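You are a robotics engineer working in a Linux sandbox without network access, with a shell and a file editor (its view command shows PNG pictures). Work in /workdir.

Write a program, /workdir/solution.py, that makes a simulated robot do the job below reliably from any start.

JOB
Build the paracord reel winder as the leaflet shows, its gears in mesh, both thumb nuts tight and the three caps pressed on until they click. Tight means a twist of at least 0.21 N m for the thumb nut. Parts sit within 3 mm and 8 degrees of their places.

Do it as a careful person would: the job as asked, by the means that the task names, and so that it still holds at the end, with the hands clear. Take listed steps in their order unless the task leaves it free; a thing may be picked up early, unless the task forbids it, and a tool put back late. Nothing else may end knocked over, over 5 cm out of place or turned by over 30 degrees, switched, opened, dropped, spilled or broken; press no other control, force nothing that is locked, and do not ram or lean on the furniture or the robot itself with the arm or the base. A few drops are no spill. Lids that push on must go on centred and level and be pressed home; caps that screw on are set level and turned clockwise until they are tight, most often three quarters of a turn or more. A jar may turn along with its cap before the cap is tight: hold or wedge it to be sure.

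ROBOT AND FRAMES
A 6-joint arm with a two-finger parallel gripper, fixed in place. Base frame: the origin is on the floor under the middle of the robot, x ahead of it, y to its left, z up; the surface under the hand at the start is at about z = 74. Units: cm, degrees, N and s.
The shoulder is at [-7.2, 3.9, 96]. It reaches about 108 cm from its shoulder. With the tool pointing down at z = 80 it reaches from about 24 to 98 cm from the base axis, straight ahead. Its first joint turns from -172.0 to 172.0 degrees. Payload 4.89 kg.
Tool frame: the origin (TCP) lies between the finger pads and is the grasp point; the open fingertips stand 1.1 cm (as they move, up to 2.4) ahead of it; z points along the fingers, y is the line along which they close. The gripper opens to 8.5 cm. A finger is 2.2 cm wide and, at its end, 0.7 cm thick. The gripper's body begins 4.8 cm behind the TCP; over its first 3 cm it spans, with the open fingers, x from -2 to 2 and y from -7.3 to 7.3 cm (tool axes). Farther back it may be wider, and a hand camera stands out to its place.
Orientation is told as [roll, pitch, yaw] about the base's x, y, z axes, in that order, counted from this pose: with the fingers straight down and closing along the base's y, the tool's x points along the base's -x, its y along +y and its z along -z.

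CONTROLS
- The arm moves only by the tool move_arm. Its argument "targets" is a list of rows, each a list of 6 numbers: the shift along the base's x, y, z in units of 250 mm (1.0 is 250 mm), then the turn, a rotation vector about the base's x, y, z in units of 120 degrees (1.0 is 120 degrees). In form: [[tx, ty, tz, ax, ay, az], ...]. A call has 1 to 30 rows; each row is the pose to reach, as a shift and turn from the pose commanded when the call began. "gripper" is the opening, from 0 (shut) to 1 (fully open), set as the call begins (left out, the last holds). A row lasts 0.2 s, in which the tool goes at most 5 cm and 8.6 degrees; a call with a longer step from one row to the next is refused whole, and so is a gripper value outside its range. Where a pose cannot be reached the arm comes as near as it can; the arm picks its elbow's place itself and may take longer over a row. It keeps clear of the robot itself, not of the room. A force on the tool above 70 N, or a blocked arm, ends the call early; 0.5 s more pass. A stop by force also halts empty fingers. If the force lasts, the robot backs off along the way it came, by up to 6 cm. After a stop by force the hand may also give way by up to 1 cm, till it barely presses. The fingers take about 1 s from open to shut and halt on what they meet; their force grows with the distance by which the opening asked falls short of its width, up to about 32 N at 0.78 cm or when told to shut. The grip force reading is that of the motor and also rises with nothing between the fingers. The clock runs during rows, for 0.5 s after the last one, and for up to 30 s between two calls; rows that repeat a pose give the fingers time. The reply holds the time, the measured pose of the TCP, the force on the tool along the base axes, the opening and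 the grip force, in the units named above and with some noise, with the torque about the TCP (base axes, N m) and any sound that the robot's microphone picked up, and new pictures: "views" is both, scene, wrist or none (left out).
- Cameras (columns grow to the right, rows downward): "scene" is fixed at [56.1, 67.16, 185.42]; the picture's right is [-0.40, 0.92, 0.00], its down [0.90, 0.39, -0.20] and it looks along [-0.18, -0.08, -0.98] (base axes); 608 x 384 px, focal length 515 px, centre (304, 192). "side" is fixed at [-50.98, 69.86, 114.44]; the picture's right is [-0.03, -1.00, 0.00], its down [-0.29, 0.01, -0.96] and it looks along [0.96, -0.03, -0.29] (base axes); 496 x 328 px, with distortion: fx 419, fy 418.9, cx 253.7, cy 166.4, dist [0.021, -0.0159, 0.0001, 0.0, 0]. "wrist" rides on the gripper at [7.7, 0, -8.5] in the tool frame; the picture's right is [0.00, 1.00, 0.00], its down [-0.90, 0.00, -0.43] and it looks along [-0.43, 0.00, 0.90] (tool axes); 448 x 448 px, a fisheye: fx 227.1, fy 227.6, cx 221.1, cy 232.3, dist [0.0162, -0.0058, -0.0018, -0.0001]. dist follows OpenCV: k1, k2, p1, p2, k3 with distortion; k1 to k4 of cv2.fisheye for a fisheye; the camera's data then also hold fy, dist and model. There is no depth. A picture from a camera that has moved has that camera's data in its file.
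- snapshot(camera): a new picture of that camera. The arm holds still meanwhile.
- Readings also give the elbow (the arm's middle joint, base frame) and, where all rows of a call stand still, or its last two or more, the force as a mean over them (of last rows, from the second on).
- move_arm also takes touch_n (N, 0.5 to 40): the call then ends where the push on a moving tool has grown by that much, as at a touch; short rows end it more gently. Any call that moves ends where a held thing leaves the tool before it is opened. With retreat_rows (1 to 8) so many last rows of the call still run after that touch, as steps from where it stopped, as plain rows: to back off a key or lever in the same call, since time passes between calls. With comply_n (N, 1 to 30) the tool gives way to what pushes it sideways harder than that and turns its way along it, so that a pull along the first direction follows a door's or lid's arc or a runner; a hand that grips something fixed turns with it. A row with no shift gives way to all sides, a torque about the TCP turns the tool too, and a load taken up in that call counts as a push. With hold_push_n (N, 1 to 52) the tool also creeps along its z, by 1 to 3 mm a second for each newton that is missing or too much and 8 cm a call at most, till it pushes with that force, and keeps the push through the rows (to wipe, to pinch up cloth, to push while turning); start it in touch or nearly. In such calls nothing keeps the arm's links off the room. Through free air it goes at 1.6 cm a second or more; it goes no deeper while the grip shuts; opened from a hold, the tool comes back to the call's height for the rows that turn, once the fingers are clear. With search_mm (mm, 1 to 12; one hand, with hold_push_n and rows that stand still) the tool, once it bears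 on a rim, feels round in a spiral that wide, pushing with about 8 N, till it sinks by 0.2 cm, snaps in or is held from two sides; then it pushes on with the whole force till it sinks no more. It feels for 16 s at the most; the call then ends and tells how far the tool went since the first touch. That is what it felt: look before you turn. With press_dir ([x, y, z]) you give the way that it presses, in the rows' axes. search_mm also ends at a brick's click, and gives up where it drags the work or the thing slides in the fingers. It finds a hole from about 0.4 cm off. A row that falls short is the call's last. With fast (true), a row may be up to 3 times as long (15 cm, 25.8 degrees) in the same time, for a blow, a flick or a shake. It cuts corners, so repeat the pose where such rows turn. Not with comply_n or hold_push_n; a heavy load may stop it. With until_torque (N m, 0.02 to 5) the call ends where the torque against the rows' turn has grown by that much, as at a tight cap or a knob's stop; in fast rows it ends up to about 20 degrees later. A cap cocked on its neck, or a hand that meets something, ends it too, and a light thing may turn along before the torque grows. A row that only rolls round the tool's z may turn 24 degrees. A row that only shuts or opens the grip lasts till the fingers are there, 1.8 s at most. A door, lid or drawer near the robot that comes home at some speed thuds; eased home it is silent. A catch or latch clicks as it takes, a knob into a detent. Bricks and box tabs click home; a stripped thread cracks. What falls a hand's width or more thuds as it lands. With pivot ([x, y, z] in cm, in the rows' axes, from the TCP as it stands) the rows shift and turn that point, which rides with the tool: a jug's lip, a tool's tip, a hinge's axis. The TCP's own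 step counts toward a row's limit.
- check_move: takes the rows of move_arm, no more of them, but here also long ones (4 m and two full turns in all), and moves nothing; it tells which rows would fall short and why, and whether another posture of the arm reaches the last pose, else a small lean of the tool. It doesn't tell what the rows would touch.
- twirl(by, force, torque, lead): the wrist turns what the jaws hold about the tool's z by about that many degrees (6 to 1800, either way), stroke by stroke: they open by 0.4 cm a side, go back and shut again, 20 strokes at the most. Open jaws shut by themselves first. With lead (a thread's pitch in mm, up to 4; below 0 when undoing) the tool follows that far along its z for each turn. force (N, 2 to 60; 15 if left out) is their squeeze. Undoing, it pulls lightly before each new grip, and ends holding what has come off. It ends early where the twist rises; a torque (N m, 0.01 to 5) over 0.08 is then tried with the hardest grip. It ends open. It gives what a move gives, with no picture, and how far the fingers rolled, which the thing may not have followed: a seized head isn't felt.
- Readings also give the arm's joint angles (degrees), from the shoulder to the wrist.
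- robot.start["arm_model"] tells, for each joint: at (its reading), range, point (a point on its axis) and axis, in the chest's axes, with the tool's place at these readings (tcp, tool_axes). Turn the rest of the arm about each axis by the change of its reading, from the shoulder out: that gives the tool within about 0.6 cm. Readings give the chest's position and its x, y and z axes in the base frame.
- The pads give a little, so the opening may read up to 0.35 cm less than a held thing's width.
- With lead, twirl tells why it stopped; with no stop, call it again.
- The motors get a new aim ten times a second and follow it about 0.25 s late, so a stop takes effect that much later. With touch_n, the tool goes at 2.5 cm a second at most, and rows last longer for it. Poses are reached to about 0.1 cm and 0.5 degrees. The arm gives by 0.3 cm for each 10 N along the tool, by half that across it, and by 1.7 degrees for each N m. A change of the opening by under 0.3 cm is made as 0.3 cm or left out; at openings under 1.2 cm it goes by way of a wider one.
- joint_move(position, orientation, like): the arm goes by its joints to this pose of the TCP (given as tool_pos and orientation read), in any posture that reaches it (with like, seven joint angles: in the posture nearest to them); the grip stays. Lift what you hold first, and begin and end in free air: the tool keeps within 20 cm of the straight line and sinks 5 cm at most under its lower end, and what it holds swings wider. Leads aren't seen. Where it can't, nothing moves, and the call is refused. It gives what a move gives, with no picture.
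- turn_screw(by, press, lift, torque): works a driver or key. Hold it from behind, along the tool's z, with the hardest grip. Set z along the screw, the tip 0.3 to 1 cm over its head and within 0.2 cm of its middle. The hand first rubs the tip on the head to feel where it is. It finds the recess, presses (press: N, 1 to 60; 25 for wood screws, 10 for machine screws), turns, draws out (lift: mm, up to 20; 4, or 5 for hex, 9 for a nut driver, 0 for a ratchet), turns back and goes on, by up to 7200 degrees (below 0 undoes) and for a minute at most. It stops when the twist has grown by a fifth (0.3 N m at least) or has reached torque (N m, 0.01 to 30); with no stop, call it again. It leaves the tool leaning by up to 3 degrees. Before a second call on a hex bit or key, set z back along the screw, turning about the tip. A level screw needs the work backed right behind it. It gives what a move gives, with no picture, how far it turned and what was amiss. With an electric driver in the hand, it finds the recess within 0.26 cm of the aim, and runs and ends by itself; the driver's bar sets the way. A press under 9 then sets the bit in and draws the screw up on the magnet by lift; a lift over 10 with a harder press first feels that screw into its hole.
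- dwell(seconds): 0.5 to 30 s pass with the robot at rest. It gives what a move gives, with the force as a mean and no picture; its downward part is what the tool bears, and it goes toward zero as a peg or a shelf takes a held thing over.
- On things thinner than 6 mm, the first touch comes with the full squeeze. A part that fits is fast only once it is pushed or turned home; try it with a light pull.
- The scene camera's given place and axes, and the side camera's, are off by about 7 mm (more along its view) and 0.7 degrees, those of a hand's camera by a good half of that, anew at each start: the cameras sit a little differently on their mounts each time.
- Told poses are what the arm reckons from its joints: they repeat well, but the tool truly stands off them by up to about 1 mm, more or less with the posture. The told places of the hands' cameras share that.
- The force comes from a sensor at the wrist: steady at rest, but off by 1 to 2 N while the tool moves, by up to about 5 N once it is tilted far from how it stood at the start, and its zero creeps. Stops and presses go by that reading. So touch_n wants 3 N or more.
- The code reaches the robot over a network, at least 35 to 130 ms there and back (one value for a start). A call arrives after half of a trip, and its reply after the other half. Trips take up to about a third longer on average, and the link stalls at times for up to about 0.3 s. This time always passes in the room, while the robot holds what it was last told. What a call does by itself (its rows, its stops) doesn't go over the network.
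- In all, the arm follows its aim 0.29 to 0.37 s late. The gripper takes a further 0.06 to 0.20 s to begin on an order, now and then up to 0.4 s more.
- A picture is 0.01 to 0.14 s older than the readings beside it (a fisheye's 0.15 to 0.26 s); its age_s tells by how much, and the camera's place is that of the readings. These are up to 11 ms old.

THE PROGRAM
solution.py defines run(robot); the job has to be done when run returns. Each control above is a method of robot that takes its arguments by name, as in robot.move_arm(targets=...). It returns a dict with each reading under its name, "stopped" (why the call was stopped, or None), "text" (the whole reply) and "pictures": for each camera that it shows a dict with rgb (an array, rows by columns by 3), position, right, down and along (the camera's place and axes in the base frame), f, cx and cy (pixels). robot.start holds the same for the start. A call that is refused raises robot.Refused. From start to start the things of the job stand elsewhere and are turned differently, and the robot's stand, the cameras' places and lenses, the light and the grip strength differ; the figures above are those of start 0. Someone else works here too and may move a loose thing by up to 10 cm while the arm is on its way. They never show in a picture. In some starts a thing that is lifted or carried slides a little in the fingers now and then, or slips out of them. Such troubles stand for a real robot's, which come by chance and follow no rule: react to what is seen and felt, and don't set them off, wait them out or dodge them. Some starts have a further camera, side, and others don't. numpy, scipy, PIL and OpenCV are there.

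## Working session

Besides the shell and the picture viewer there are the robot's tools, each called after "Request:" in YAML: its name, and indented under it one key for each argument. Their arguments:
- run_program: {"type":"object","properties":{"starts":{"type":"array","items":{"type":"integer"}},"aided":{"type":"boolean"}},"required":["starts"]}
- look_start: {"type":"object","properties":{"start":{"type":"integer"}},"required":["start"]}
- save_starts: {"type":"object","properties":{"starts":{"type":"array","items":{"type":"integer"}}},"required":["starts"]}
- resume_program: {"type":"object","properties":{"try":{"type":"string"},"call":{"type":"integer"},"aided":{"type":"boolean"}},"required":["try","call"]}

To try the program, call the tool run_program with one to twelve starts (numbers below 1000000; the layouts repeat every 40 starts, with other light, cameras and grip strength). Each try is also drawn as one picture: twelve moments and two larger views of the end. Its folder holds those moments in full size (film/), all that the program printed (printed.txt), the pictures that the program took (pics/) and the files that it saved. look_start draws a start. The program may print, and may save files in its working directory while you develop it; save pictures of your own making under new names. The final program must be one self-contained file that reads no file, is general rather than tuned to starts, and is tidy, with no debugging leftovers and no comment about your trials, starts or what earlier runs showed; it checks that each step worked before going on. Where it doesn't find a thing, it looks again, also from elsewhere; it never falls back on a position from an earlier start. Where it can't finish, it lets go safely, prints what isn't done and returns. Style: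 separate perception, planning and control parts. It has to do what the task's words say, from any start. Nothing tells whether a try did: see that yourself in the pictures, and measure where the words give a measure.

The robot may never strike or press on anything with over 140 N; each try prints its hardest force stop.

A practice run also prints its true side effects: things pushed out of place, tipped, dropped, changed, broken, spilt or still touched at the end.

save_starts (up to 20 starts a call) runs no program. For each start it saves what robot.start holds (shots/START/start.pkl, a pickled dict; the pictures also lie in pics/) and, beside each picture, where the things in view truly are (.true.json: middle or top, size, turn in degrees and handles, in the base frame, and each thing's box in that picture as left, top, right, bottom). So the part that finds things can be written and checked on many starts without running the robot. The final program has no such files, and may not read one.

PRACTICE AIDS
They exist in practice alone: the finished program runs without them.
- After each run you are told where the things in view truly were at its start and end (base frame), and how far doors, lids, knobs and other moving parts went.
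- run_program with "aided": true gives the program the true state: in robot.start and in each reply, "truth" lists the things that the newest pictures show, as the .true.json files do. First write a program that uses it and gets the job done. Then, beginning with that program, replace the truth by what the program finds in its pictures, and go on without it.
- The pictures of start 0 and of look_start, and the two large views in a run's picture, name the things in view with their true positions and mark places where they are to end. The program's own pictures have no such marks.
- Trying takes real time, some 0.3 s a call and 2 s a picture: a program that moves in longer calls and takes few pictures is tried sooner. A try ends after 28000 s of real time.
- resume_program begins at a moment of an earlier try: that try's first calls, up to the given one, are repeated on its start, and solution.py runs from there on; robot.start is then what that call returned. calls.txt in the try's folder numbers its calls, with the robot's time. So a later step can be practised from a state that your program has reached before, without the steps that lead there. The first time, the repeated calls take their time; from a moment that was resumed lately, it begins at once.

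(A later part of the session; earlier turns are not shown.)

```bash
cd /workdir && ls && wc -l src/*.py && ls runs | tail -20
```

```text
bak
build.sh
dev
pics
runs
shots
solution.py
src
start0
tmp
    17 src/00_head.py
    86 src/10_geometry.py
    53 src/15_gripper.py
   294 src/20_camera.py
   219 src/25_kit.py
   144 src/30_site.py
   375 src/35_parts.py
   187 src/50_planning.py
   235 src/55_grasps.py
   145 src/60_control.py
   325 src/65_handling.py
   138 src/70_job.py
  2218 total
026_start27
026_start28
026_start29
026_start31
026_start32
026_start33
026_start34
026_start35
026_start36
026_start37
026_start38
026_start39
027_start1
027_start11
027_start12
027_start2
027_start20
027_start3
027_start6
027_start7
```

```bash
cd /workdir && cat src/70_job.py
```

```text
# ----------------------------------------------------------------------------------------------
# The job
# ----------------------------------------------------------------------------------------------

MOST_ROUNDS = 20     # for one step


class Builder:
    """Takes the leaflet's steps one by one."""

    def __init__(self, robot):
        self.arm = Arm(robot)
        self.lookout = Lookout(self.arm)
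        self.scene = self.lookout.scene
        self.hand = Hand(self.arm, self.scene)
        self.base_moved = False
        self.done = []

    def get_ready(self):
        """Finds everything, and feels for the base's height, on which all else rests."""
        scene = self.scene
        close = self.lookout.survey()
        proud = self.hand.press(carry(scene.base, (*BASE_TOUCH, BASE_TOP)), 6.0)
        scene.raise_all(proud)
        self.lookout.calibrate(close)

    def aim_at(self, part, grasp):
        """Looks at the part from over its grasp and corrects both; tells whether the grasp still holds good."""
        self.hand.go(shifted(grasp.tool, HEADROOM * UP), grasp.opening, "wrist")
        view = self.arm.view()
        if not self.lookout.review(view):
            return False
        seen, _ = fit_part(part, [view], self.scene, self.scene.screens(part), 0.3)
        if seen is None:
            return True
        moved = gap(seen.position, part.position)
        grasp.tool, part.frame = seen.frame @ inverse(part.frame) @ grasp.tool, seen.frame
        return moved < 0.4

    def advance(self, step):
        """Moves one part for this step: to its seat if it can, else to a better place on the table."""
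        move = plan_move(self.scene, step)
        if move is None:
            raise Impasse(f"the hand cannot get at the {step.kind.name}")
        if self.aim_at(move.part, move.grasp):
            self.hand.take(move.part, move.grasp)
            if move.to_seat:
                self.install(step, move.release)
            else:
                self.hand.set_down(move.release)

    def install(self, step, release):
        """Sets the held part on its seat and sees that it stays there; the caps and the guide are felt for later."""
        arm, hand, scene = self.arm, self.hand, self.scene
        goal = hand.hover(step, release.frame)
        if goal is None:
            self.base_moved = True
            raise Trouble("the base is not where it was")
        arm.heard = ""
        hand.lower(step, goal)
        if step.kind is CAP and "snap" not in arm.heard:
            arm.sink(0.8, 16.0, 0.1)
        hand.let_go(release.opening, "wrist")
        if step.kind in (CAP, GUIDE) or is_seated(step, arm.view(), scene):
            scene.lost.pop()
            scene.built[step] = step.seat

    def secure(self, step):
        """Does what a part needs once it is on its seat."""
        if step.kind is PLATE:
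            self.hand.seat_plate(step)
        elif step.kind is NUT:
            self.hand.screw_down(step)
        elif step.kind is CAP and "snap" not in self.arm.heard:
            self.hand.press_cap(step)
        elif step.kind is GUIDE:
            self.hand.seat_guide(step)

    def regain(self, step):
        """Empties the hand and finds again whatever is not known to be in its place."""
        scene = self.scene
        if self.hand.part:
            self.hand.get_free()
        if self.base_moved:
            self.lookout.relocate_base()
            self.base_moved = False
        while scene.lost:
            part = self.lookout.search(scene.lost[0], step)
            scene.lost.pop(0)
            x, y, z = carry(inverse(scene.base @ step.seat), part.position)
            if part.kind is step.kind and not part.fallen and math.hypot(x, y) < 0.3 and -0.2 < z < step.leeway:
                scene.built[step] = step.seat
            else:
                scene.loose.append(part)

    def complete(self, step):
        scene, reason = self.scene, f"the {step.kind.name} does not get to its place"
        for _ in range(MOST_ROUNDS):
            try:
                self.regain(step)
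                if step not in scene.built:
                    self.advance(step)
                if step in scene.built:
                    self.secure(step)
                    self.done.append(step)
                    return
            except Trouble as trouble:
                reason = str(trouble)
                if scene.built.pop(step, None) is not None:
                    self.arm.rise(HEADROOM)
                    scene.lost.append(Part(step.kind, scene.base @ step.seat))
        raise Impasse(reason)

    def withdraw(self):
        """Sets down whatever is in the hand and takes the hand clear of the work."""
        with contextlib.suppress(Trouble, Impasse):
            if self.hand.part:
                self.hand.get_free()
        with contextlib.suppress(Trouble):
            if self.hand.part:
                self.arm.sink(self.arm.tool[2, 3] - self.scene.table.z, 5.0, 0.4)
                self.hand.let_go(self.hand.grasp.width + 1.0)
            if self.scene.base is not None:
                self.lookout.look_at(self.scene.base[:3, 3], 36.0, 24.0)


def run(robot):
    builder = None
    try:
        builder = Builder(robot)
        builder.get_ready()
        for step in STEPS:
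            builder.complete(step)
    except (Trouble, Impasse) as reason:
        left = [step.kind.name for step in STEPS if builder is None or step not in builder.done]
        print(f"Stopped because {reason}. Not fitted: {', '.join(left)}.")
    if builder:
        builder.withdraw()
```

```bash
cd /workdir && cat src/65_handling.py
```

```text
# ----------------------------------------------------------------------------------------------
# Control: looking about
# ----------------------------------------------------------------------------------------------

CARRY_HEIGHT, SEARCH_HEIGHT = 5.5, 10.5
SURVEY_SPOTS = ((33, -16), (33, 10), (11, -3), (11, -18), (-11, -18), (-11, -3), (-33, 10), (-33, -16))
BASE_LOOKS = ((-7, 0, 20), (0, 45, 0), (7, 90, 25), (7, 180, 20), (0, 135, 0), (-7, 90, -5))    # x, yaw, lean
CLOSE_LOOKS = ((0, 0), (0, 30), (120, 25), (-120, 25))                                          # yaw, lean


class Impasse(Exception):
    """The job cannot go on."""


def travel(arm, scene, goal, opening=None, load=(), views="none", lowest=CARRY_HEIGHT):
    """Moves the hand over everything to this pose, and to this opening on the way."""
    openings = arm.opening, arm.opening if opening is None else opening
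    route, options = plan_route(relief_of(scene), arm.aim, goal, openings, load, lowest), {}
    if route is None:
        raise Trouble("there is no way for the arm")
    if opening is not None:
        arm.follow(route[:2])
        route, options = route[2:], {"gripper": min(1.0, opening / FULL_OPENING)}
    if not arm.follow(route, settle=2, views=views, **options):
        raise Trouble(f"the arm was stopped: {arm.stopped}")
    arm.tare()


def insist(name, find, *looks):
    """Takes one look after another until `find` makes something of the views; returns that with them."""
    views = []
    for look in looks:
        views += look()
        found = find(views) if views else None
        if found is not None:
            return found, views
    raise Impasse(f"the {name} is not to be found")


class Lookout:
    """Takes the empty hand's camera about and keeps the scene up to date."""

    def __init__(self, arm):
        self.arm = arm
        table, _ = insist("table", lambda views: find_table(views, views[0].on_level(views[0].centre, TABLE_HEIGHT)),
                          lambda: [View(arm.reply["pictures"]["scene"])], lambda: [arm.scene_view(), arm.view()])
        self.scene = Scene(table)

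    def look_at(self, target, distance, lowest=14.0, **wishes):
        """A view of this point from above, or none if the arm cannot get there."""
        arm, scene = self.arm, self.scene
        screens = scene.screens()[:1] if scene.leaflet is not None else ()
        look = plan_look(relief_of(scene), arm.aim, target, distance, lowest, screens, **wishes)
        if look is None:
            return []
        travel(arm, scene, look, FULL_OPENING, views="wrist", lowest=SEARCH_HEIGHT)
        return [arm.view()]

    def look_over(self, spots=SURVEY_SPOTS, distance=27.0, **wishes):
        return [view for x, y in spots for view in self.look_at(carry(self.scene.table.frame, (x, y, 0)), distance, **wishes)]

    def look_round(self, target):
        """Close views of a point from above and from three sides."""
        yaw = yaw_of(self.arm.aim)
        return [view for turn, lean in CLOSE_LOOKS for view in self.look_at(target, 22.0, yaw=yaw + turn, lean=lean)]

    def look_along_base(self):
        scene = self.scene
        along = yaw_of(scene.table.frame) + wrap(yaw_of(scene.base) - yaw_of(scene.table.frame), 180)
        return [view for x, yaw, lean in BASE_LOOKS
                for view in self.look_at(carry(scene.base, (x, 0, BASE_TOP)), 22.0, 15.0, yaw=along + yaw, lean=lean)]

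    def survey(self):
        """Finds the leaflet, the base and the parts; returns the close views of the base."""
        scene, high = self.scene, functools.partial(self.look_over, distance=48.0, lowest=35.0)
        leaflet, far = insist("leaflet", lambda views: find_leaflet(views, scene.table),
                              lambda: high(((-12, 0), (12, 0)), lean=20), lambda: high(((25, 5), (0, 5), (-25, 5)), lean=10))
        scene.leaflet = refine_leaflet(leaflet, far)
        scene.base, views = insist("base", lambda views: find_base(far + views, scene), self.look_over, lambda: self.look_over(lean=20))
        close = self.look_along_base()
        views += close
        self.calibrate(close, far + views)
        scene.table = refine_table(scene.table, far + views)
        scene.leaflet = refine_leaflet(scene.leaflet, far + views)
        scene.loose = find_parts([step.kind for step in STEPS], views, scene, scene.table.frame[:3, 3], scene.table.radius)
        for kind in SEARCH_ORDER:
            missing = sum(step.kind is kind for step in STEPS) - sum(part.kind is kind for part in scene.loose)
            scene.lost += [Part(kind, scene.table.frame, True) for _ in range(missing)]
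        return close

    def calibrate(self, close, others=()):
        """Learns the hand camera's mount and the base's pose from close views of the base."""
        mount, base, support = fit_mount(close, self.scene.base)
        if support < LEAST_SUPPORT:
            raise Trouble("the base is not seen clearly")
        self.arm.mount, self.scene.base = mount, base
        for view in others:
            view.remount(mount)

    def relocate_base(self):
        """Finds the base again after it has been moved."""
        scene, before = self.scene, self.scene.base
        base, _ = insist("base", lambda views: find_base(views, scene),
                         lambda: [view for x in (-8, 8) for view in self.look_at(carry(before, (x, 0, 0)), 36.0, 22.0)], self.look_over)
        scene.base = upright(*base[:3, 3], yaw_of(before) + wrap(yaw_of(base) - yaw_of(before), 180))
        scene.base, support = fit_base(self.look_along_base(), scene)
        if support < LEAST_SUPPORT:
            raise Trouble("the base is not seen clearly")

    def review(self, view):
        """Notes as lost what this view shows to have been moved; tells whether all was in its place."""
        moved = [part for part in self.scene.loose if has_moved(part, view, self.scene)]
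        self.scene.loose = [part for part in self.scene.loose if part not in moved]
        self.scene.lost += moved
        return not moved

    def search(self, lost, step):
        """Finds a part again: round where it last was, on the pin of this step, or else anywhere on the table."""
        scene, views, tried = self.scene, [], []
        near = scene.table.nearest(lost.middle)
        pin = carry(scene.base, (step.x, 0, step.z))
        on_pin = find_on_pin(step, self.look_round(pin), scene) if lost.kind is step.kind and gap(near, pin) < 3.0 else (0.0, None)
        for aside in ((0, 0, 0), (9, -4, 0), (-9, -4, 0)):
            views += self.look_at(scene.table.nearest(near + scene.table.frame[:3, :3] @ aside), 26.0)
            score, part = max(self.recognise(lost, views, near, 15.0, tried), on_pin, key=lambda find: find[0])
            if score > SURE_EVIDENCE:
                return part
        for lean in (0, 20):
            views = self.look_over(lean=lean)
            for _ in range(2):
                score, part = self.recognise(lost, views, scene.table.frame[:3, 3], scene.table.radius, tried)
                if score > SURE_EVIDENCE:
                    return part
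        raise Impasse(f"a {lost.kind.name} is not to be found")

    def recognise(self, lost, views, centre, reach, tried):
        """The evidence for the likeliest sighting of a lost part, away from the places tried, and the part as seen."""
        scene, kind = self.scene, lost.kind
        for part in find_parts([kind], views, scene, centre, reach + kind.radius) if lost.stocked and views else ():
            return math.inf, part
        places = landing_places(scene, centre, reach)
        for place in tried:
            places = places[np.linalg.norm((places - place)[:, :2], axis=1) > 1.5]
        _, guess = find_fallen(kind, places, views, scene)
        if guess is None:
            return 0.0, None
        tried.append(guess.middle)
        return find_fallen(kind, landing_places(scene, guess.middle, 2.0), self.look_round(guess.middle), scene)


# ----------------------------------------------------------------------------------------------
# Control: handling the parts
# ----------------------------------------------------------------------------------------------

SEATED_TWIST, FIRM_TWIST = 0.15, 0.3     # N m; a nut counts as tight from 0.21 on
MOST_STROKES = 36


class Hand:
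    """Takes parts, sets them in their places, and presses or screws them home."""

    def __init__(self, arm, scene):
        self.arm, self.scene = arm, scene
        self.part = None     # the part in the fingers
        self.grasp = None    # how it was taken
        self.held = None     # its pose in the tool frame

    @property
    def frame(self):
        """The held part's pose."""
        return self.arm.tool @ self.held

    def go(self, goal, opening=None, views="none"):
        shape = self.part and self.part.kind.shape
        load = [carry(self.held, points) for points in (shape.edges[::3, :3], *shape.solids())] if self.part else ()
        travel(self.arm, self.scene, goal, opening, load, views)

    def bring(self, frame, views="none"):
        """Carries the held part to this pose."""
        self.go(frame @ inverse(self.held), views=views)

    def take(self, part, grasp):
        """Comes down round a part, closes on it and lifts it a little."""
        arm, kind = self.arm, part.kind
        arm.follow([shifted(grasp.tool, (HEADROOM - 1.0) * UP)])
        arm.follow([grasp.tool], 0.5, 2, touch_n=10.0)
        if arm.tool[2, 3] - grasp.tool[2, 3] > 0.25:
            arm.rise(HEADROOM)
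            raise Trouble(f"the fingers met something beside the {kind.name}")
        arm.ease_off()
        arm.grip(0.0, "wrist")
        if not -0.45 < arm.opening - grasp.width < 0.3:
            arm.grip(grasp.opening)
            arm.rise(HEADROOM)
            raise Trouble(f"the fingers did not close on the {kind.name}")
        self.scene.take_up(part)
        self.part, self.grasp, self.held = Part(kind, part.frame), grasp, inverse(arm.tool) @ part.frame
        arm.load_width = arm.opening
        self.check_hold(arm.view())
        arm.rise(2.0, 0.7)

    def check_hold(self, view):
        """Learns from a view how the part sits in the fingers; tells whether it is still about as it was taken."""
        held = fit_held(self.part.kind, self.held, view)
        if held is not None:
            self.held = held
        return held is not None

    def let_go(self, opening, views="none"):
        """Opens and rises; the part counts as lost until it has been seen again."""
        self.arm.ease_off()
        self.scene.lost.append(self.part.at(self.frame))
        self.part = None
        self.arm.grip(opening)
        self.arm.rise(HEADROOM, 1.5, settle=2, views=views)

    def set_down(self, release):
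        """Sets the held part on the table."""
        self.bring(shifted(release.frame, 3.0 * UP))
        self.arm.sink(3.05, 5.0, 0.3)
        self.let_go(release.opening)

    def get_free(self):
        """Empties the hand after a mishap: what is still in it is set down on the table."""
        arm, width = self.arm, self.grasp.width
        arm.grip(0.0)
        arm.ease_off()
        holding = arm.opening > min(1.0, width - 0.3)
        if not holding or not arm.rise(HEADROOM, 0.5, touch_n=8.0):
            self.let_go(width + 1.0)
            return
        arm.load_width = arm.opening
        release = plan_setting_down(self.scene, self.part, self.grasp, self.held)
        if release is None:
            raise Impasse(f"there is no room to set the {self.part.kind.name} down")
        self.set_down(release)

    def hover(self, step, goal):
        """Brings the part over its seat; returns its goal there as the hand camera sees it, or None if the base has moved."""
        scene, kind, on_base = self.scene, step.kind, inverse(self.scene.base) @ goal
        over = shifted(on_base, (step.entry + 1.5 - on_base[2, 3]) * UP)
        for tool in plan_sightings(scene, scene.base @ over @ inverse(self.held), self.arm.opening, kind is PLATE):
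            self.go(tool, views="wrist")
            view = self.arm.view()
            if not self.check_hold(view):
                raise Trouble(f"the {kind.name} has slid in the fingers")
            base = refit_base(view, scene, [(kind.shape, view.tool @ self.held)])
            if base is not None:
                scene.base = base
                self.bring(base @ over)
                return base @ on_base
        return None

    def lower(self, step, goal):
        """Lowers the part from over its seat and works it in where it is held up."""
        arm, kind, floor = self.arm, step.kind, self.scene.base[2, 3]
        home = goal[2, 3] + step.leeway
        arm.follow([shifted(goal, (floor + step.entry + 0.3 - goal[2, 3]) * UP) @ inverse(self.held)], 0.6, 2)
        searches = [arm.give_way, arm.feel_round] * 2
        wiggles = [lambda angle=angle: arm.wiggle(self.frame[:3, 3], angle) for angle in kind.wiggles]
        while True:
            arm.sink(self.frame[2, 3] - home + 0.45, 10.0)
            if self.frame[2, 3] < home:
                return
            entered = self.frame[2, 3] < floor + step.entry - 0.6
            remedies = wiggles if wiggles and (entered or kind is GUIDE and len(searches) < 3) else searches
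            if not remedies:
                raise Trouble(f"the {kind.name} does not go into its place")
            remedies.pop(0)()

    def touch(self, point, force, swing=0):
        """Comes down on a point with the shut fingertips; returns how far above it they stopped."""
        tool = plan_press(self.scene, point, swing)
        if tool is None:
            raise Trouble("there is no room to press")
        self.go(shifted(tool, 1.6 * UP), 0.0)
        self.arm.sink(2.3 + ARM_GIVE * force, force, 0.15)
        return self.arm.tool[2, 3] - tool[2, 3]

    def press(self, point, force):
        """Presses on a point and rises again; returns how far above it the fingertips stopped."""
        proud = self.touch(point, force)
        self.arm.rise(2.5)
        return proud

    def seat_plate(self, step):
        top = step.z + PLATE.height
        if max(self.press(carry(self.scene.base, (x, 0, top)), 15.0) for x in PLATE_PRESSES) > 0.2:
            raise Trouble("the bridge plate does not lie flat")

    def seat_guide(self, step):
        if abs(self.press(carry(self.scene.base @ step.seat, GUIDE.height * UP), 8.0)) > 0.25:
            raise Trouble("the cord guide does not stand in its slot")

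    def screw_down(self, step):
        """Turns a nut down its stud and tightens it; where the fingers slip, the fingertips press and turn it."""
        arm, grip = self.arm, plan_twirl(self.scene, step)
        if grip is None:
            raise Trouble("there is no room to turn the thumb nut")
        seat, opening = self.scene.base @ step.seat, NUT.width + 0.9
        self.go(shifted(seat @ grip, 2.5 * UP), opening)
        if not arm.sink(2.5, 10.0, 0.4):
            raise Trouble("the fingers met something beside the thumb nut")
        for _ in range(MOST_STROKES):
            if arm.stroke(seat @ grip, opening, SEATED_TWIST, 23.0) or arm.opening < NUT.width - 0.5:
                break
        tight = arm.opening > NUT.width - 0.5 and arm.stroke(seat @ grip, opening, FIRM_TWIST, 4.0)
        arm.grip(opening)
        arm.rise(3.0)
        proud = self.touch(carry(seat, NUT.height * UP), 8.0, 0 if tight else 60)
        tight = abs(proud) < 0.13 and (tight or arm.rub_round(47.0, 60.0, FIRM_TWIST))
        arm.rise(3.5)
        if not tight:
            raise Trouble("the thumb nut is not down and tight")

    def press_cap(self, step):
        """Presses a cap that has not yet clicked."""
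        top = carry(self.scene.base @ step.seat, CAP.height * UP)
        for force in (32.0, 45.0):
            proud = self.press(top, force)
            if "snap" in self.arm.heard or abs(proud) < 0.1:
                return
            if proud < 0:
                break
        raise Trouble("the cap does not click on")
```

```bash
cd /workdir && cat src/50_planning.py src/55_grasps.py
```

```text
# ----------------------------------------------------------------------------------------------
# Planning: what the arm reaches, and what is in its way
# ----------------------------------------------------------------------------------------------

WALL_GAPS = (2.2, 0.0, 15.0)     # room beside the table: right, behind, left
ROLL_LIMIT = 168.0
LOWER_HALF = np.array([(0, 0, -1)] + [heading(yaw) * c - UP * s for yaw in range(0, 360, 45)
                                      for c, s in ((1, 0), (0.71, 0.71))])


def posture(tool):
    """The last joint's angle and balls (centre, radius) round the arm; None if out of reach."""
    axis = tool[:3, 2]
    wrist = tool[:3, 3] - TOOL_LENGTH * axis
    swing = bearing(wrist - SHOULDER) - math.degrees(math.asin(WRIST_ASIDE / max(gap(wrist, SHOULDER), 14.0)))
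    ahead, left = heading(swing), heading(swing + 90)
    back = np.cross(left, axis)
    back /= np.linalg.norm(back)
    knuckle = wrist + WRIST_LINK * back
    forearm_end = knuckle - WRIST_ASIDE * left
    span = np.linalg.norm(forearm_end - SHOULDER)
    if not 22.0 < span < UPPER_ARM + FOREARM - 0.9:
        return None
    rise = math.asin((forearm_end - SHOULDER)[2] / span)
    rise += math.acos((UPPER_ARM ** 2 + span ** 2 - FOREARM ** 2) / (2 * UPPER_ARM * span))
    elbow = SHOULDER + UPPER_ARM * (ahead * math.cos(rise) + UP * math.sin(rise))
    links = ((elbow, elbow + 15 * left, 6.5), (elbow, forearm_end, 4.5), (forearm_end - 1.8 * left, knuckle, 4.5),
             (knuckle + 2 * back, wrist, 4.5), (wrist - 2 * axis, wrist + 10 * axis, 4.5))
    balls = np.array([(*centre, radius) for start, end, radius in links for centre in np.linspace(start, end, 5)])
    roll = math.degrees(math.atan2(np.cross(back, tool[:3, 0]) @ axis, back @ tool[:3, 0]))
    return roll, balls


class Relief:
    """A height map of the table with the leaflet and these (shape, pose) things on it.

    It is kept in copies that are widened by growing margins.
    """

    CELL, MARGINS, RIM = 0.2, (0.25, 0.6, 1.3), 4.0

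    def __init__(self, table, leaflet, things):
        self.table, self.to_table, self.costs = table, inverse(table.frame), {}
        size = np.ceil(2 * (table.half + self.RIM) / self.CELL).astype(int)
        heights = np.full(size[::-1], table.z, np.float32)
        if leaflet is None:
            heights += LEAFLET_LENGTH
        else:
            cells = grid(*(np.arange(count) * self.CELL - half - self.RIM for count, half in zip(size, table.half)))
            x, y, _ = np.moveaxis(carry(inverse(leaflet) @ table.frame, cells), -1, 0)
            lean = math.radians(LEAFLET_LEAN)
            rise = np.clip((y + 0.25) / math.tan(lean), 0.0, LEAFLET_LENGTH * math.cos(lean))
            heights += rise * (np.abs(x) < LEAFLET_WIDTH / 2 + 0.4)
        for corners in (carry(frame, solid) for shape, frame in things for solid in shape.solids()):
            outline = cv2.convexHull(np.round(self._cells(corners)).astype(np.int32))
            mask = cv2.fillConvexPoly(np.zeros(heights.shape, np.uint8), outline, 1) > 0
            heights[mask] = np.maximum(heights[mask], corners[:, 2].max())
        self.maps = [cv2.dilate(heights, cv2.getStructuringElement(cv2.MORPH_ELLIPSE, (2 * round(margin / self.CELL) + 1,) * 2))
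                     for margin in self.MARGINS]

    def _cells(self, points):
        return (carry(self.to_table, points)[..., :2] + self.table.half + self.RIM) / self.CELL

    def heights(self, points, level):
        columns, rows = np.round(self._cells(points)).astype(int).T
        inside = (columns >= 0) & (rows >= 0) & (columns < self.maps[0].shape[1]) & (rows < self.maps[0].shape[0])
        heights = np.full(len(points), self.table.z)
        heights[inside] = self.maps[level][rows[inside], columns[inside]]
        return heights

    def wall_room(self, points):
        x, y, _ = carry(self.to_table, points).T
        (length, depth), (right, behind, left) = self.table.half, WALL_GAPS
        return np.minimum(np.minimum(length + right - x, depth + behind - y), length + left + x)

    def arm_room(self, tool, opening):
        """How far arm and hand stay off the walls and the arm off things; negative where it cannot take this pose."""
        arm = posture(tool)
        if arm is None or abs(arm[0]) > ROLL_LIMIT:
            return -100.0
        centres, radii = arm[1][:, :3], arm[1][:, 3]
        hand = carry(tool, gripper_points(round(opening, 1))[::7])
        room = min((self.wall_room(centres) - radii).min(), self.wall_room(hand).min())
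        for level, margin, left in ((2, 1.5, 1.5), (1, 0.6, 0.5), (0, 0.2, -100.0)):
            if self.lift_needed((centres[:, None] + (radii[:, None, None] + margin) * LOWER_HALF).reshape(-1, 3), level) < 0:
                break
            room = min(room, left)
        return room

    def lift_needed(self, points, level):
        """How far these points have to rise to be above everything."""
        return (self.heights(points, level) - points[:, 2]).max()

    def crowding(self, tool, opening):
        """A cost for how close this pose comes to things and walls; infinite where it touches them."""
        points = carry(tool, gripper_points(round(opening, 1)))
        if self.lift_needed(points, 0) > -0.1:
            return math.inf
        room = self.arm_room(tool, opening)
        if room < 0:
            return math.inf
        close = [cost for level, cost in ((1, 2.0), (2, 0.7)) if self.lift_needed(points, level) > -0.1]
        return sum(close) + 0.8 * max(0.0, 3.5 - room) + 3.0 * max(0.0, 1.0 - room) + max(0.0, abs(posture(tool)[0]) - 140) / 20

    def descent_cost(self, tool, opening, headroom):
        """The cost of coming down to this pose from above; infinite where that cannot be done."""
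        key = (tool.round(2) + 0.0).tobytes(), opening, headroom
        if key not in self.costs:
            cost = self.crowding(tool, opening)
            self.costs[key] = cost if cost < math.inf and self.arm_room(shifted(tool, headroom * UP), opening) >= 0 else math.inf
        return self.costs[key]


def relief_of(scene, without=None):
    return Relief(scene.table, scene.leaflet, scene.things(without))


def blend(start, goal, turn):
    """Poses in small steps from start to goal, with the tool turning by `turn` about the vertical."""
    yaw, lean = yaw_of(start), lean_of(start)
    count = 1 + int(max(gap(start[:3, 3], goal[:3, 3]) / 2.0, abs(turn) / 7.0, abs(lean_of(goal) - lean) / 5.0))
    between = [pose(start[:3, 3] + share * (goal[:3, 3] - start[:3, 3]),
                    tool_axes(yaw + share * turn, lean + share * (lean_of(goal) - lean)))
               for share in np.arange(1, count) / count]
    return [start, *between, goal]


def arch(relief, poses, points, level, lowest):
    """The same way, rising no earlier and staying up no longer than these points of the hand need."""
    needed = []
    for tool in poses:
        placed = carry(tool, points)
        needed.append(tool[2, 3] + max(relief.lift_needed(placed, level) + 1.0 + 0.5 * level, lowest - placed[:, 2].min()))
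    needed = np.pad(needed, 1, "edge")
    needed = np.r_[poses[0][2, 3], np.maximum(np.maximum(needed[:-2], needed[2:]), needed[1:-1]), poses[-1][2, 3]]
    heights = np.minimum(np.maximum.accumulate(needed), np.maximum.accumulate(needed[::-1])[::-1])
    return [shifted(tool, (z - tool[2, 3]) * UP) for tool, z in zip([poses[0], *poses, poses[-1]], heights)]


def courses(start, goal, hub):
    """Level ways from start to goal, the plainest first: straight, or by a place where the tool turns."""
    middle = (start[:3, 3] + goal[:3, 3]) / 2
    short = wrap(yaw_of(goal) - yaw_of(start))
    for via, turn in itertools.product((None, middle, (middle + hub) / 2, hub), (short, short - math.copysign(360, short))):
        if via is None:
            yield blend(start, goal, turn)
            continue
        for before, after in ((0.0, 1.0), (0.5, 0.5), (0.0, 0.0), (1.0, 1.0)):
            first, second = (pose(via, tool_axes(yaw_of(start) + share * turn, lean_of(end) * (before != after)))
                             for share, end in ((before, start), (after, goal)))
            yield (blend(start, first, before * turn) + blend(first, second, (after - before) * turn)
                   + blend(second, goal, (1 - after) * turn))


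def plan_route(relief, start, goal, openings, load=(), lowest=0.0):
    """A way for the tool over everything, while its opening goes from one value to another.

    load: points of a held part in the tool frame.  lowest: the least height over the table on the way.
    """
    points = np.vstack([gripper_points(opening) for opening in np.unique(np.linspace(*openings, 3).round(1))] + [*load])
    hub = carry(relief.table.frame, (0, 6 - relief.table.half[1], 0))
    hub[2] = min(start[2, 3], goal[2, 3])
    least_room = min(2.0, *(relief.arm_room(tool, max(openings)) for tool in (start, goal))) - 0.3
    for level, floor in ((2, lowest), (1, lowest), (0, lowest), (0, 0.0)):
        for poses in courses(start, goal, hub):
            route = arch(relief, poses, points, level, relief.table.z + floor)
            if all(relief.arm_room(tool, max(openings)) >= max(least_room, -10.0) for tool in route[1:]):
                return route
    return None


def plan_look(relief, tool, target, distance, lowest, screens=(), yaw=None, lean=0.0):
    """A pose near this one from which the hand camera looks down at the target."""
    options = []
    for trial_yaw, trial_lean, aside in itertools.product(range(0, 360, 15), (-35, -20, -10, 0, 10, 20, 35), (10, -10, 28)):
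        axes = tool_axes(trial_yaw, trial_lean)
        eye = target - distance * tool_axes(trial_yaw, trial_lean + aside)[:, 2]
        turn = abs(wrap(trial_yaw - (yaw_of(tool) if yaw is None else yaw)))
        cost = abs(trial_lean + aside - lean) / 10 + abs(aside - 10) / 15 + abs(trial_lean) / 40 + turn / (90 if yaw is None else 15)
        options.append((cost, pose(eye - axes @ CAMERA_IN_TOOL, axes), eye))
    for _, look, eye in sorted(options, key=lambda option: option[0]):
        look = shifted(look, max(0.0, relief.table.z + lowest - look[2, 3]) * UP)
        hidden = any(shape.hides(carry(inverse(frame), eye), carry(inverse(frame), target), 0.0) for shape, frame in screens)
        if not hidden and relief.crowding(shifted(look, -2.0 * UP), FULL_OPENING) < math.inf \
                and relief.arm_room(look, FULL_OPENING) > 3.0:
            return look
    return None
# ----------------------------------------------------------------------------------------------
# Planning: how to take a part and where to set it
# ----------------------------------------------------------------------------------------------

MOST_LEAN = 65
HEADROOM = 7.0       # free height that a grasp needs above it, for looking and lifting


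@dataclass
class Grasp:
    """The tool's pose round a part, the part's width there, and the opening with which the hand comes down."""
    cost: float
    tool: np.ndarray
    width: float
    opening: float = 0.0


@dataclass
class Release:
    """A part's pose where it is let go, and the opening with which the hand goes up."""
    cost: float
    frame: np.ndarray
    opening: float


@dataclass
class Move:
    """A loose part's way to its seat, or to another place on the table."""
    part: Part
    grasp: Grasp
    release: Release
    to_seat: bool


@functools.cache
def grip_on(width, tips, yaw, lean):
    """The tool's pose round the z axis at this opening, with the lowest corner of the fingertips at this height."""
    axes, angle = tool_axes(yaw, lean), math.radians(lean)
    aside = float(np.clip(1.5 * math.tan(angle), -0.7, 0.7))
    height = tips + (FINGER_HALF_WIDTH - abs(aside)) * abs(math.sin(angle))
    return pose(height * UP - axes @ (aside, 0.0, finger_reach(width)), axes)


def upright_grasps(part, fineness):
    """The ways to take a part that stands on its foot, with angles in steps of `fineness`."""
    kind = part.kind
    leans = range(-MOST_LEAN + MOST_LEAN % fineness, MOST_LEAN + 1, fineness)
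    for lean, (rank, tips), yaw in itertools.product(leans, enumerate(kind.tips), range(0, 360, 180 if kind is PLATE else fineness)):
        yield Grasp(abs(lean) / 8 + 0.4 * rank, part.frame @ grip_on(kind.width, tips, yaw, lean), kind.width)


def waist_grasps(part):
    """The ways to take a fallen part across its axis, with the fingers closing level."""
    along, leans = bearing(part.frame[:3, 2]), range(-MOST_LEAN, MOST_LEAN + 1, 5)
    turns = range(0, 360, 20 if tilt_of(part.frame) > 170 else 180)
    for turn, lean, (x, z, width), depth in itertools.product(turns, leans, part.kind.waists, (1.0, 0.7, 0.55, 0.4, 0.3)):
        tool = upright(*carry(part.frame, (x, 0, z)), along) @ grip_on(width, -depth, turn, lean)
        yield Grasp((lean / 25) ** 2 + 3 * (1.0 - depth), tool, width)


def misses(shape, frame, tool, opening):
    """Whether the hand, at this opening, can go straight up and down round a thing."""
    return not shape.lies_over(frame, carry(tool, gripper_points(round(opening, 1))), 0.15).any()


def closes_freely(part, grasp):
    """Whether the fingers, closing on a part, touch it only where they are meant to."""
    points = carry(inverse(part.frame) @ grasp.tool, gripper_points(round(grasp.width + 0.3, 1)))
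    return not part.kind.shape.contains(points, 0.1).any()


def plan_release(relief, kind, grasp, held, goals, rise, budget=math.inf):
    """The cheapest of these goals, (cost, pose) pairs, to which the hand can come down by `rise` with a part."""
    best, grip = None, inverse(held)
    for cost, frame in goals:
        if cost >= budget:
            continue
        tool = frame @ grip
        cost += abs(wrap(yaw_of(tool) - yaw_of(grasp.tool))) / 600
        if cost >= budget or abs(lean_of(tool)) > MOST_LEAN + 1:
            continue
        for opening in (grasp.width + 1.0, grasp.width + 2.0)[:1 + (kind is GUIDE)]:
            total = cost + relief.descent_cost(tool, opening, rise)
            if total < budget and misses(kind.shape, frame, tool, opening):
                best, budget = Release(total, frame, opening), total
    return best


def plan_transfer(scene, part, grasps, goals_for, rise):
    """The best grasp and release for a loose part, or None; goals_for(held) lists the goals for a grasp."""
    relief, best, budget = relief_of(scene, part), None, math.inf
    for grasp, (play, tightness) in itertools.product(sorted(grasps, key=lambda grasp: grasp.cost), ((2.0, 0.0), (1.0, 1.0))):
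        cost, opening = grasp.cost + tightness, grasp.width + play
        if cost < budget:
            cost += relief.descent_cost(grasp.tool, opening, HEADROOM)
        if cost < budget and misses(part.shape, part.frame, grasp.tool, opening) and closes_freely(part, grasp):
            held = inverse(grasp.tool) @ part.frame
            release = plan_release(relief, part.kind, grasp, held, goals_for(held, grasp.width), rise, budget - cost)
            if release:
                best, budget = (Grasp(cost, grasp.tool, grasp.width, opening), release), cost + release.cost
    return best


def plan_fitting(scene, part, step):
    """The best way to bring a part to its seat; a bush may be let slide down the end of its shaft.

    Of the fallen parts only the cord guide goes there at once: it cannot be stood on the table first.
    """
    kind, seat, rise = part.kind, scene.base @ step.seat, step.entry + 2.0 - step.z

    def goals(fineness, tidy_cost=0.0):
        drops = (0.0, 1.0, 2.7) if kind is BUSH else (0.0,)
        listed = [(0.5 * drop, seat @ upright(0, 0, drop, turn)) for drop in drops for turn in range(0, 360, kind.period or fineness)]
        return lambda held, width: [(cost + tidy_cost * tilt_of(TOOL_DOWN @ held[:3, :3]), frame) for cost, frame in listed]

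    if part.fallen:
        return plan_transfer(scene, part, waist_grasps(part), goals(5, 0.1), rise) if kind is GUIDE else None
    return (plan_transfer(scene, part, upright_grasps(part, 10), goals(10), rise)
            or plan_transfer(scene, part, upright_grasps(part, 5), goals(5), rise))


def free_spots(scene, part):
    """The places on the table with the most room round them."""
    cells = scene.table.cells(2.0, 8.0).reshape(-1, 3)
    relief = relief_of(scene, part)
    taken = scene.table.cells(1.0).reshape(-1, 3)
    taken = taken[relief.heights(taken, 1) > scene.table.z + 0.1]
    room = np.array([np.linalg.norm(taken - cell, axis=1).min() for cell in cells])
    merit, spots = np.minimum(room, 11.0) - 0.05 * np.linalg.norm(cells - scene.base[:3, 3], axis=1), []
    for cell, around in zip(cells[np.argsort(-merit)], room[np.argsort(-merit)]):
        if len(spots) < 4 and around > min(part.kind.radius + 1.5, 6.0) and all(gap(cell, spot) > 8 for spot in spots) \
                and relief.arm_room(pose(cell + 4.0 * UP, tool_axes(bearing(cell))), 5.0) > 3.0:
            spots.append(cell)
    return spots


def resting_cost(kind, tilt):
    """A cost for letting a part go in this tilt: it should come to rest on its foot, or else nearer to that."""
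    costs = [abs(tilt - rest) / 12 + (rest / 9 if rank else 0.0) for rank, rest in enumerate(kind.tilts)
             if abs(tilt - rest) <= (3.0 if rank else kind.slack)]
    return min(costs, default=math.inf)


def righting_cost(relief, spot, frame):
    """A cost for taking a part up again from this pose: if it lies on its side, the fingers have to lean towards its foot."""
    if not 60 < tilt_of(frame) < 170:
        return 0.0
    along = round(bearing(frame[:3, 2]), -1)
    return min(relief.descent_cost(pose(spot) @ grip_on(2.0, 0.4, along + turn, lean), 4.0, HEADROOM) + extra
               for turn, lean, extra in ((0, -50, 0.0), (180, 40, 2.0)))


def table_goals(relief, kind, spots, held, width):
    """Goals for setting a held part down on one of these spots."""
    corners, goals = np.vstack(kind.shape.solids()), []
    for lean in range(-MOST_LEAN, MOST_LEAN + 1, 5):
        frame = pose(axes=tool_axes(0, lean)) @ held
        cost = resting_cost(kind, tilt_of(frame))
        if cost == math.inf:
            continue
        lowest = carry(frame, corners)[:, 2].min()
        drop = max(0.0, lowest + 0.2 - (gripper_points(round(width, 1)) @ tool_axes(0, lean)[2]).min())
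        frame = shifted(frame, (drop - lowest) * UP - carry(frame, kind.height / 2 * UP) * (1, 1, 0))
        for (rank, spot), yaw in itertools.product(enumerate(spots if drop < 1.0 else ()), range(0, 360, 30)):
            goal = upright(*spot, yaw) @ frame
            if kind is not PLATE or relief.lift_needed(carry(goal, kind.shape.edges[:, :3]), 2) < 0:
                goals.append((cost + (lean / 25) ** 2 + 5 * drop + 0.3 * rank + righting_cost(relief, spot, goal), goal))
    return sorted(goals, key=lambda goal: goal[0])


def plan_staging(scene, part):
    """A way to move a part to a free place, more nearly upright, from where it can be taken in a better way."""
    goals_for = functools.partial(table_goals, relief_of(scene, part), part.kind, free_spots(scene, part))
    return plan_transfer(scene, part, waist_grasps(part) if part.fallen else upright_grasps(part, 5), goals_for, HEADROOM)


def plan_move(scene, step):
    """The next move for a step: a part to its seat, else that part to a better place, else its neighbour out of the way."""
    parts = [part for part in scene.loose if part.kind is step.kind]
    parts = [part for part in parts if not part.stocked] or parts
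    for to_seat in (True, False):
        plans = [(part, plan_fitting(scene, part, step) if to_seat else plan_staging(scene, part)) for part in parts]
        moves = [Move(part, *plan, to_seat) for part, plan in plans if plan]
        if moves:
            return min(moves, key=lambda move: move.grasp.cost + move.release.cost)
    for part in parts:
        cleared = copy.copy(scene)
        for other in sorted(scene.loose, key=lambda other: gap(other.middle, part.middle))[1:5]:
            cleared.loose = [kept for kept in cleared.loose if kept is not other]
            if plan_staging(cleared, part) and (plan := plan_staging(scene, other)):
                return Move(other, *plan, False)
    return None


def plan_setting_down(scene, part, grasp, held):
    """Where to set the part in the hand down on the table."""
    relief = relief_of(scene)
    goals = table_goals(relief, part.kind, free_spots(scene, part), held, grasp.width)
    return plan_release(relief, part.kind, grasp, held, goals, HEADROOM)


def landing_places(scene, centre, reach):
    """The points round this one at which a part can lie: on the table, or on the broad top of something."""
    relief = relief_of(scene)
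    places = square_cells(centre, reach, 0.3).reshape(-1, 3)
    places[:, 2] = relief.heights(places, 0)
    around = np.array([relief.heights(places + 1.8 * heading(yaw), 0) for yaw in range(0, 360, 30)])
    return places[((np.abs(around - places[:, 2]) < 0.02).mean(0) > 0.4) & (scene.table.inset(places) > 0)]


def plan_sightings(scene, tool, opening, wide):
    """Poses at and beside this one from which to look at the base, past a held part that may be wide."""
    relief = relief_of(scene)
    beside = [shifted(tool, side * scene.base[:3, 1] + UP) for side in (-7.0, 7.0)]
    beside = sorted((look for look in beside if relief.arm_room(look, opening) > 1.0), key=lambda look: gap(look[:3, 3], SHOULDER))
    return beside if wide else [tool] + beside


def plan_twirl(scene, step):
    """The upright grip on a nut from which the hand has the most room for a quarter turn back."""
    seat = scene.base @ step.seat
    relief = relief_of(scene, step)
    costs = [relief.descent_cost(seat @ grip_on(NUT.width, NUT.tips[0], yaw, 0), NUT.width + 1.0, 5.0) for yaw in range(0, 360, 5)]
    swept = [np.roll(costs, 1 - index)[:21] for index in range(len(costs))]
    index = int(np.argmin([cost.max() + cost.mean() for cost in swept]))
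    return grip_on(NUT.width, NUT.tips[0], 5 * index, 0) if np.isfinite(swept[index].max()) else None


def plan_press(scene, point, swing=0):
    """The pose in which the shut fingertips, upright, rest on this point and can turn clockwise by `swing`."""
    relief = relief_of(scene)
    tools = [pose(point + finger_reach(0.0) * UP, tool_axes(yaw)) for yaw in range(0, 360, 10)]
    costs = np.array([relief.descent_cost(shifted(tool, 0.4 * UP), 0.0, 4.0) for tool in tools])
    costs = np.max([np.roll(costs, turn // 10) for turn in range(0, swing + 1, 10)], 0)
    return tools[int(costs.argmin())] if costs.min() < math.inf else None
```

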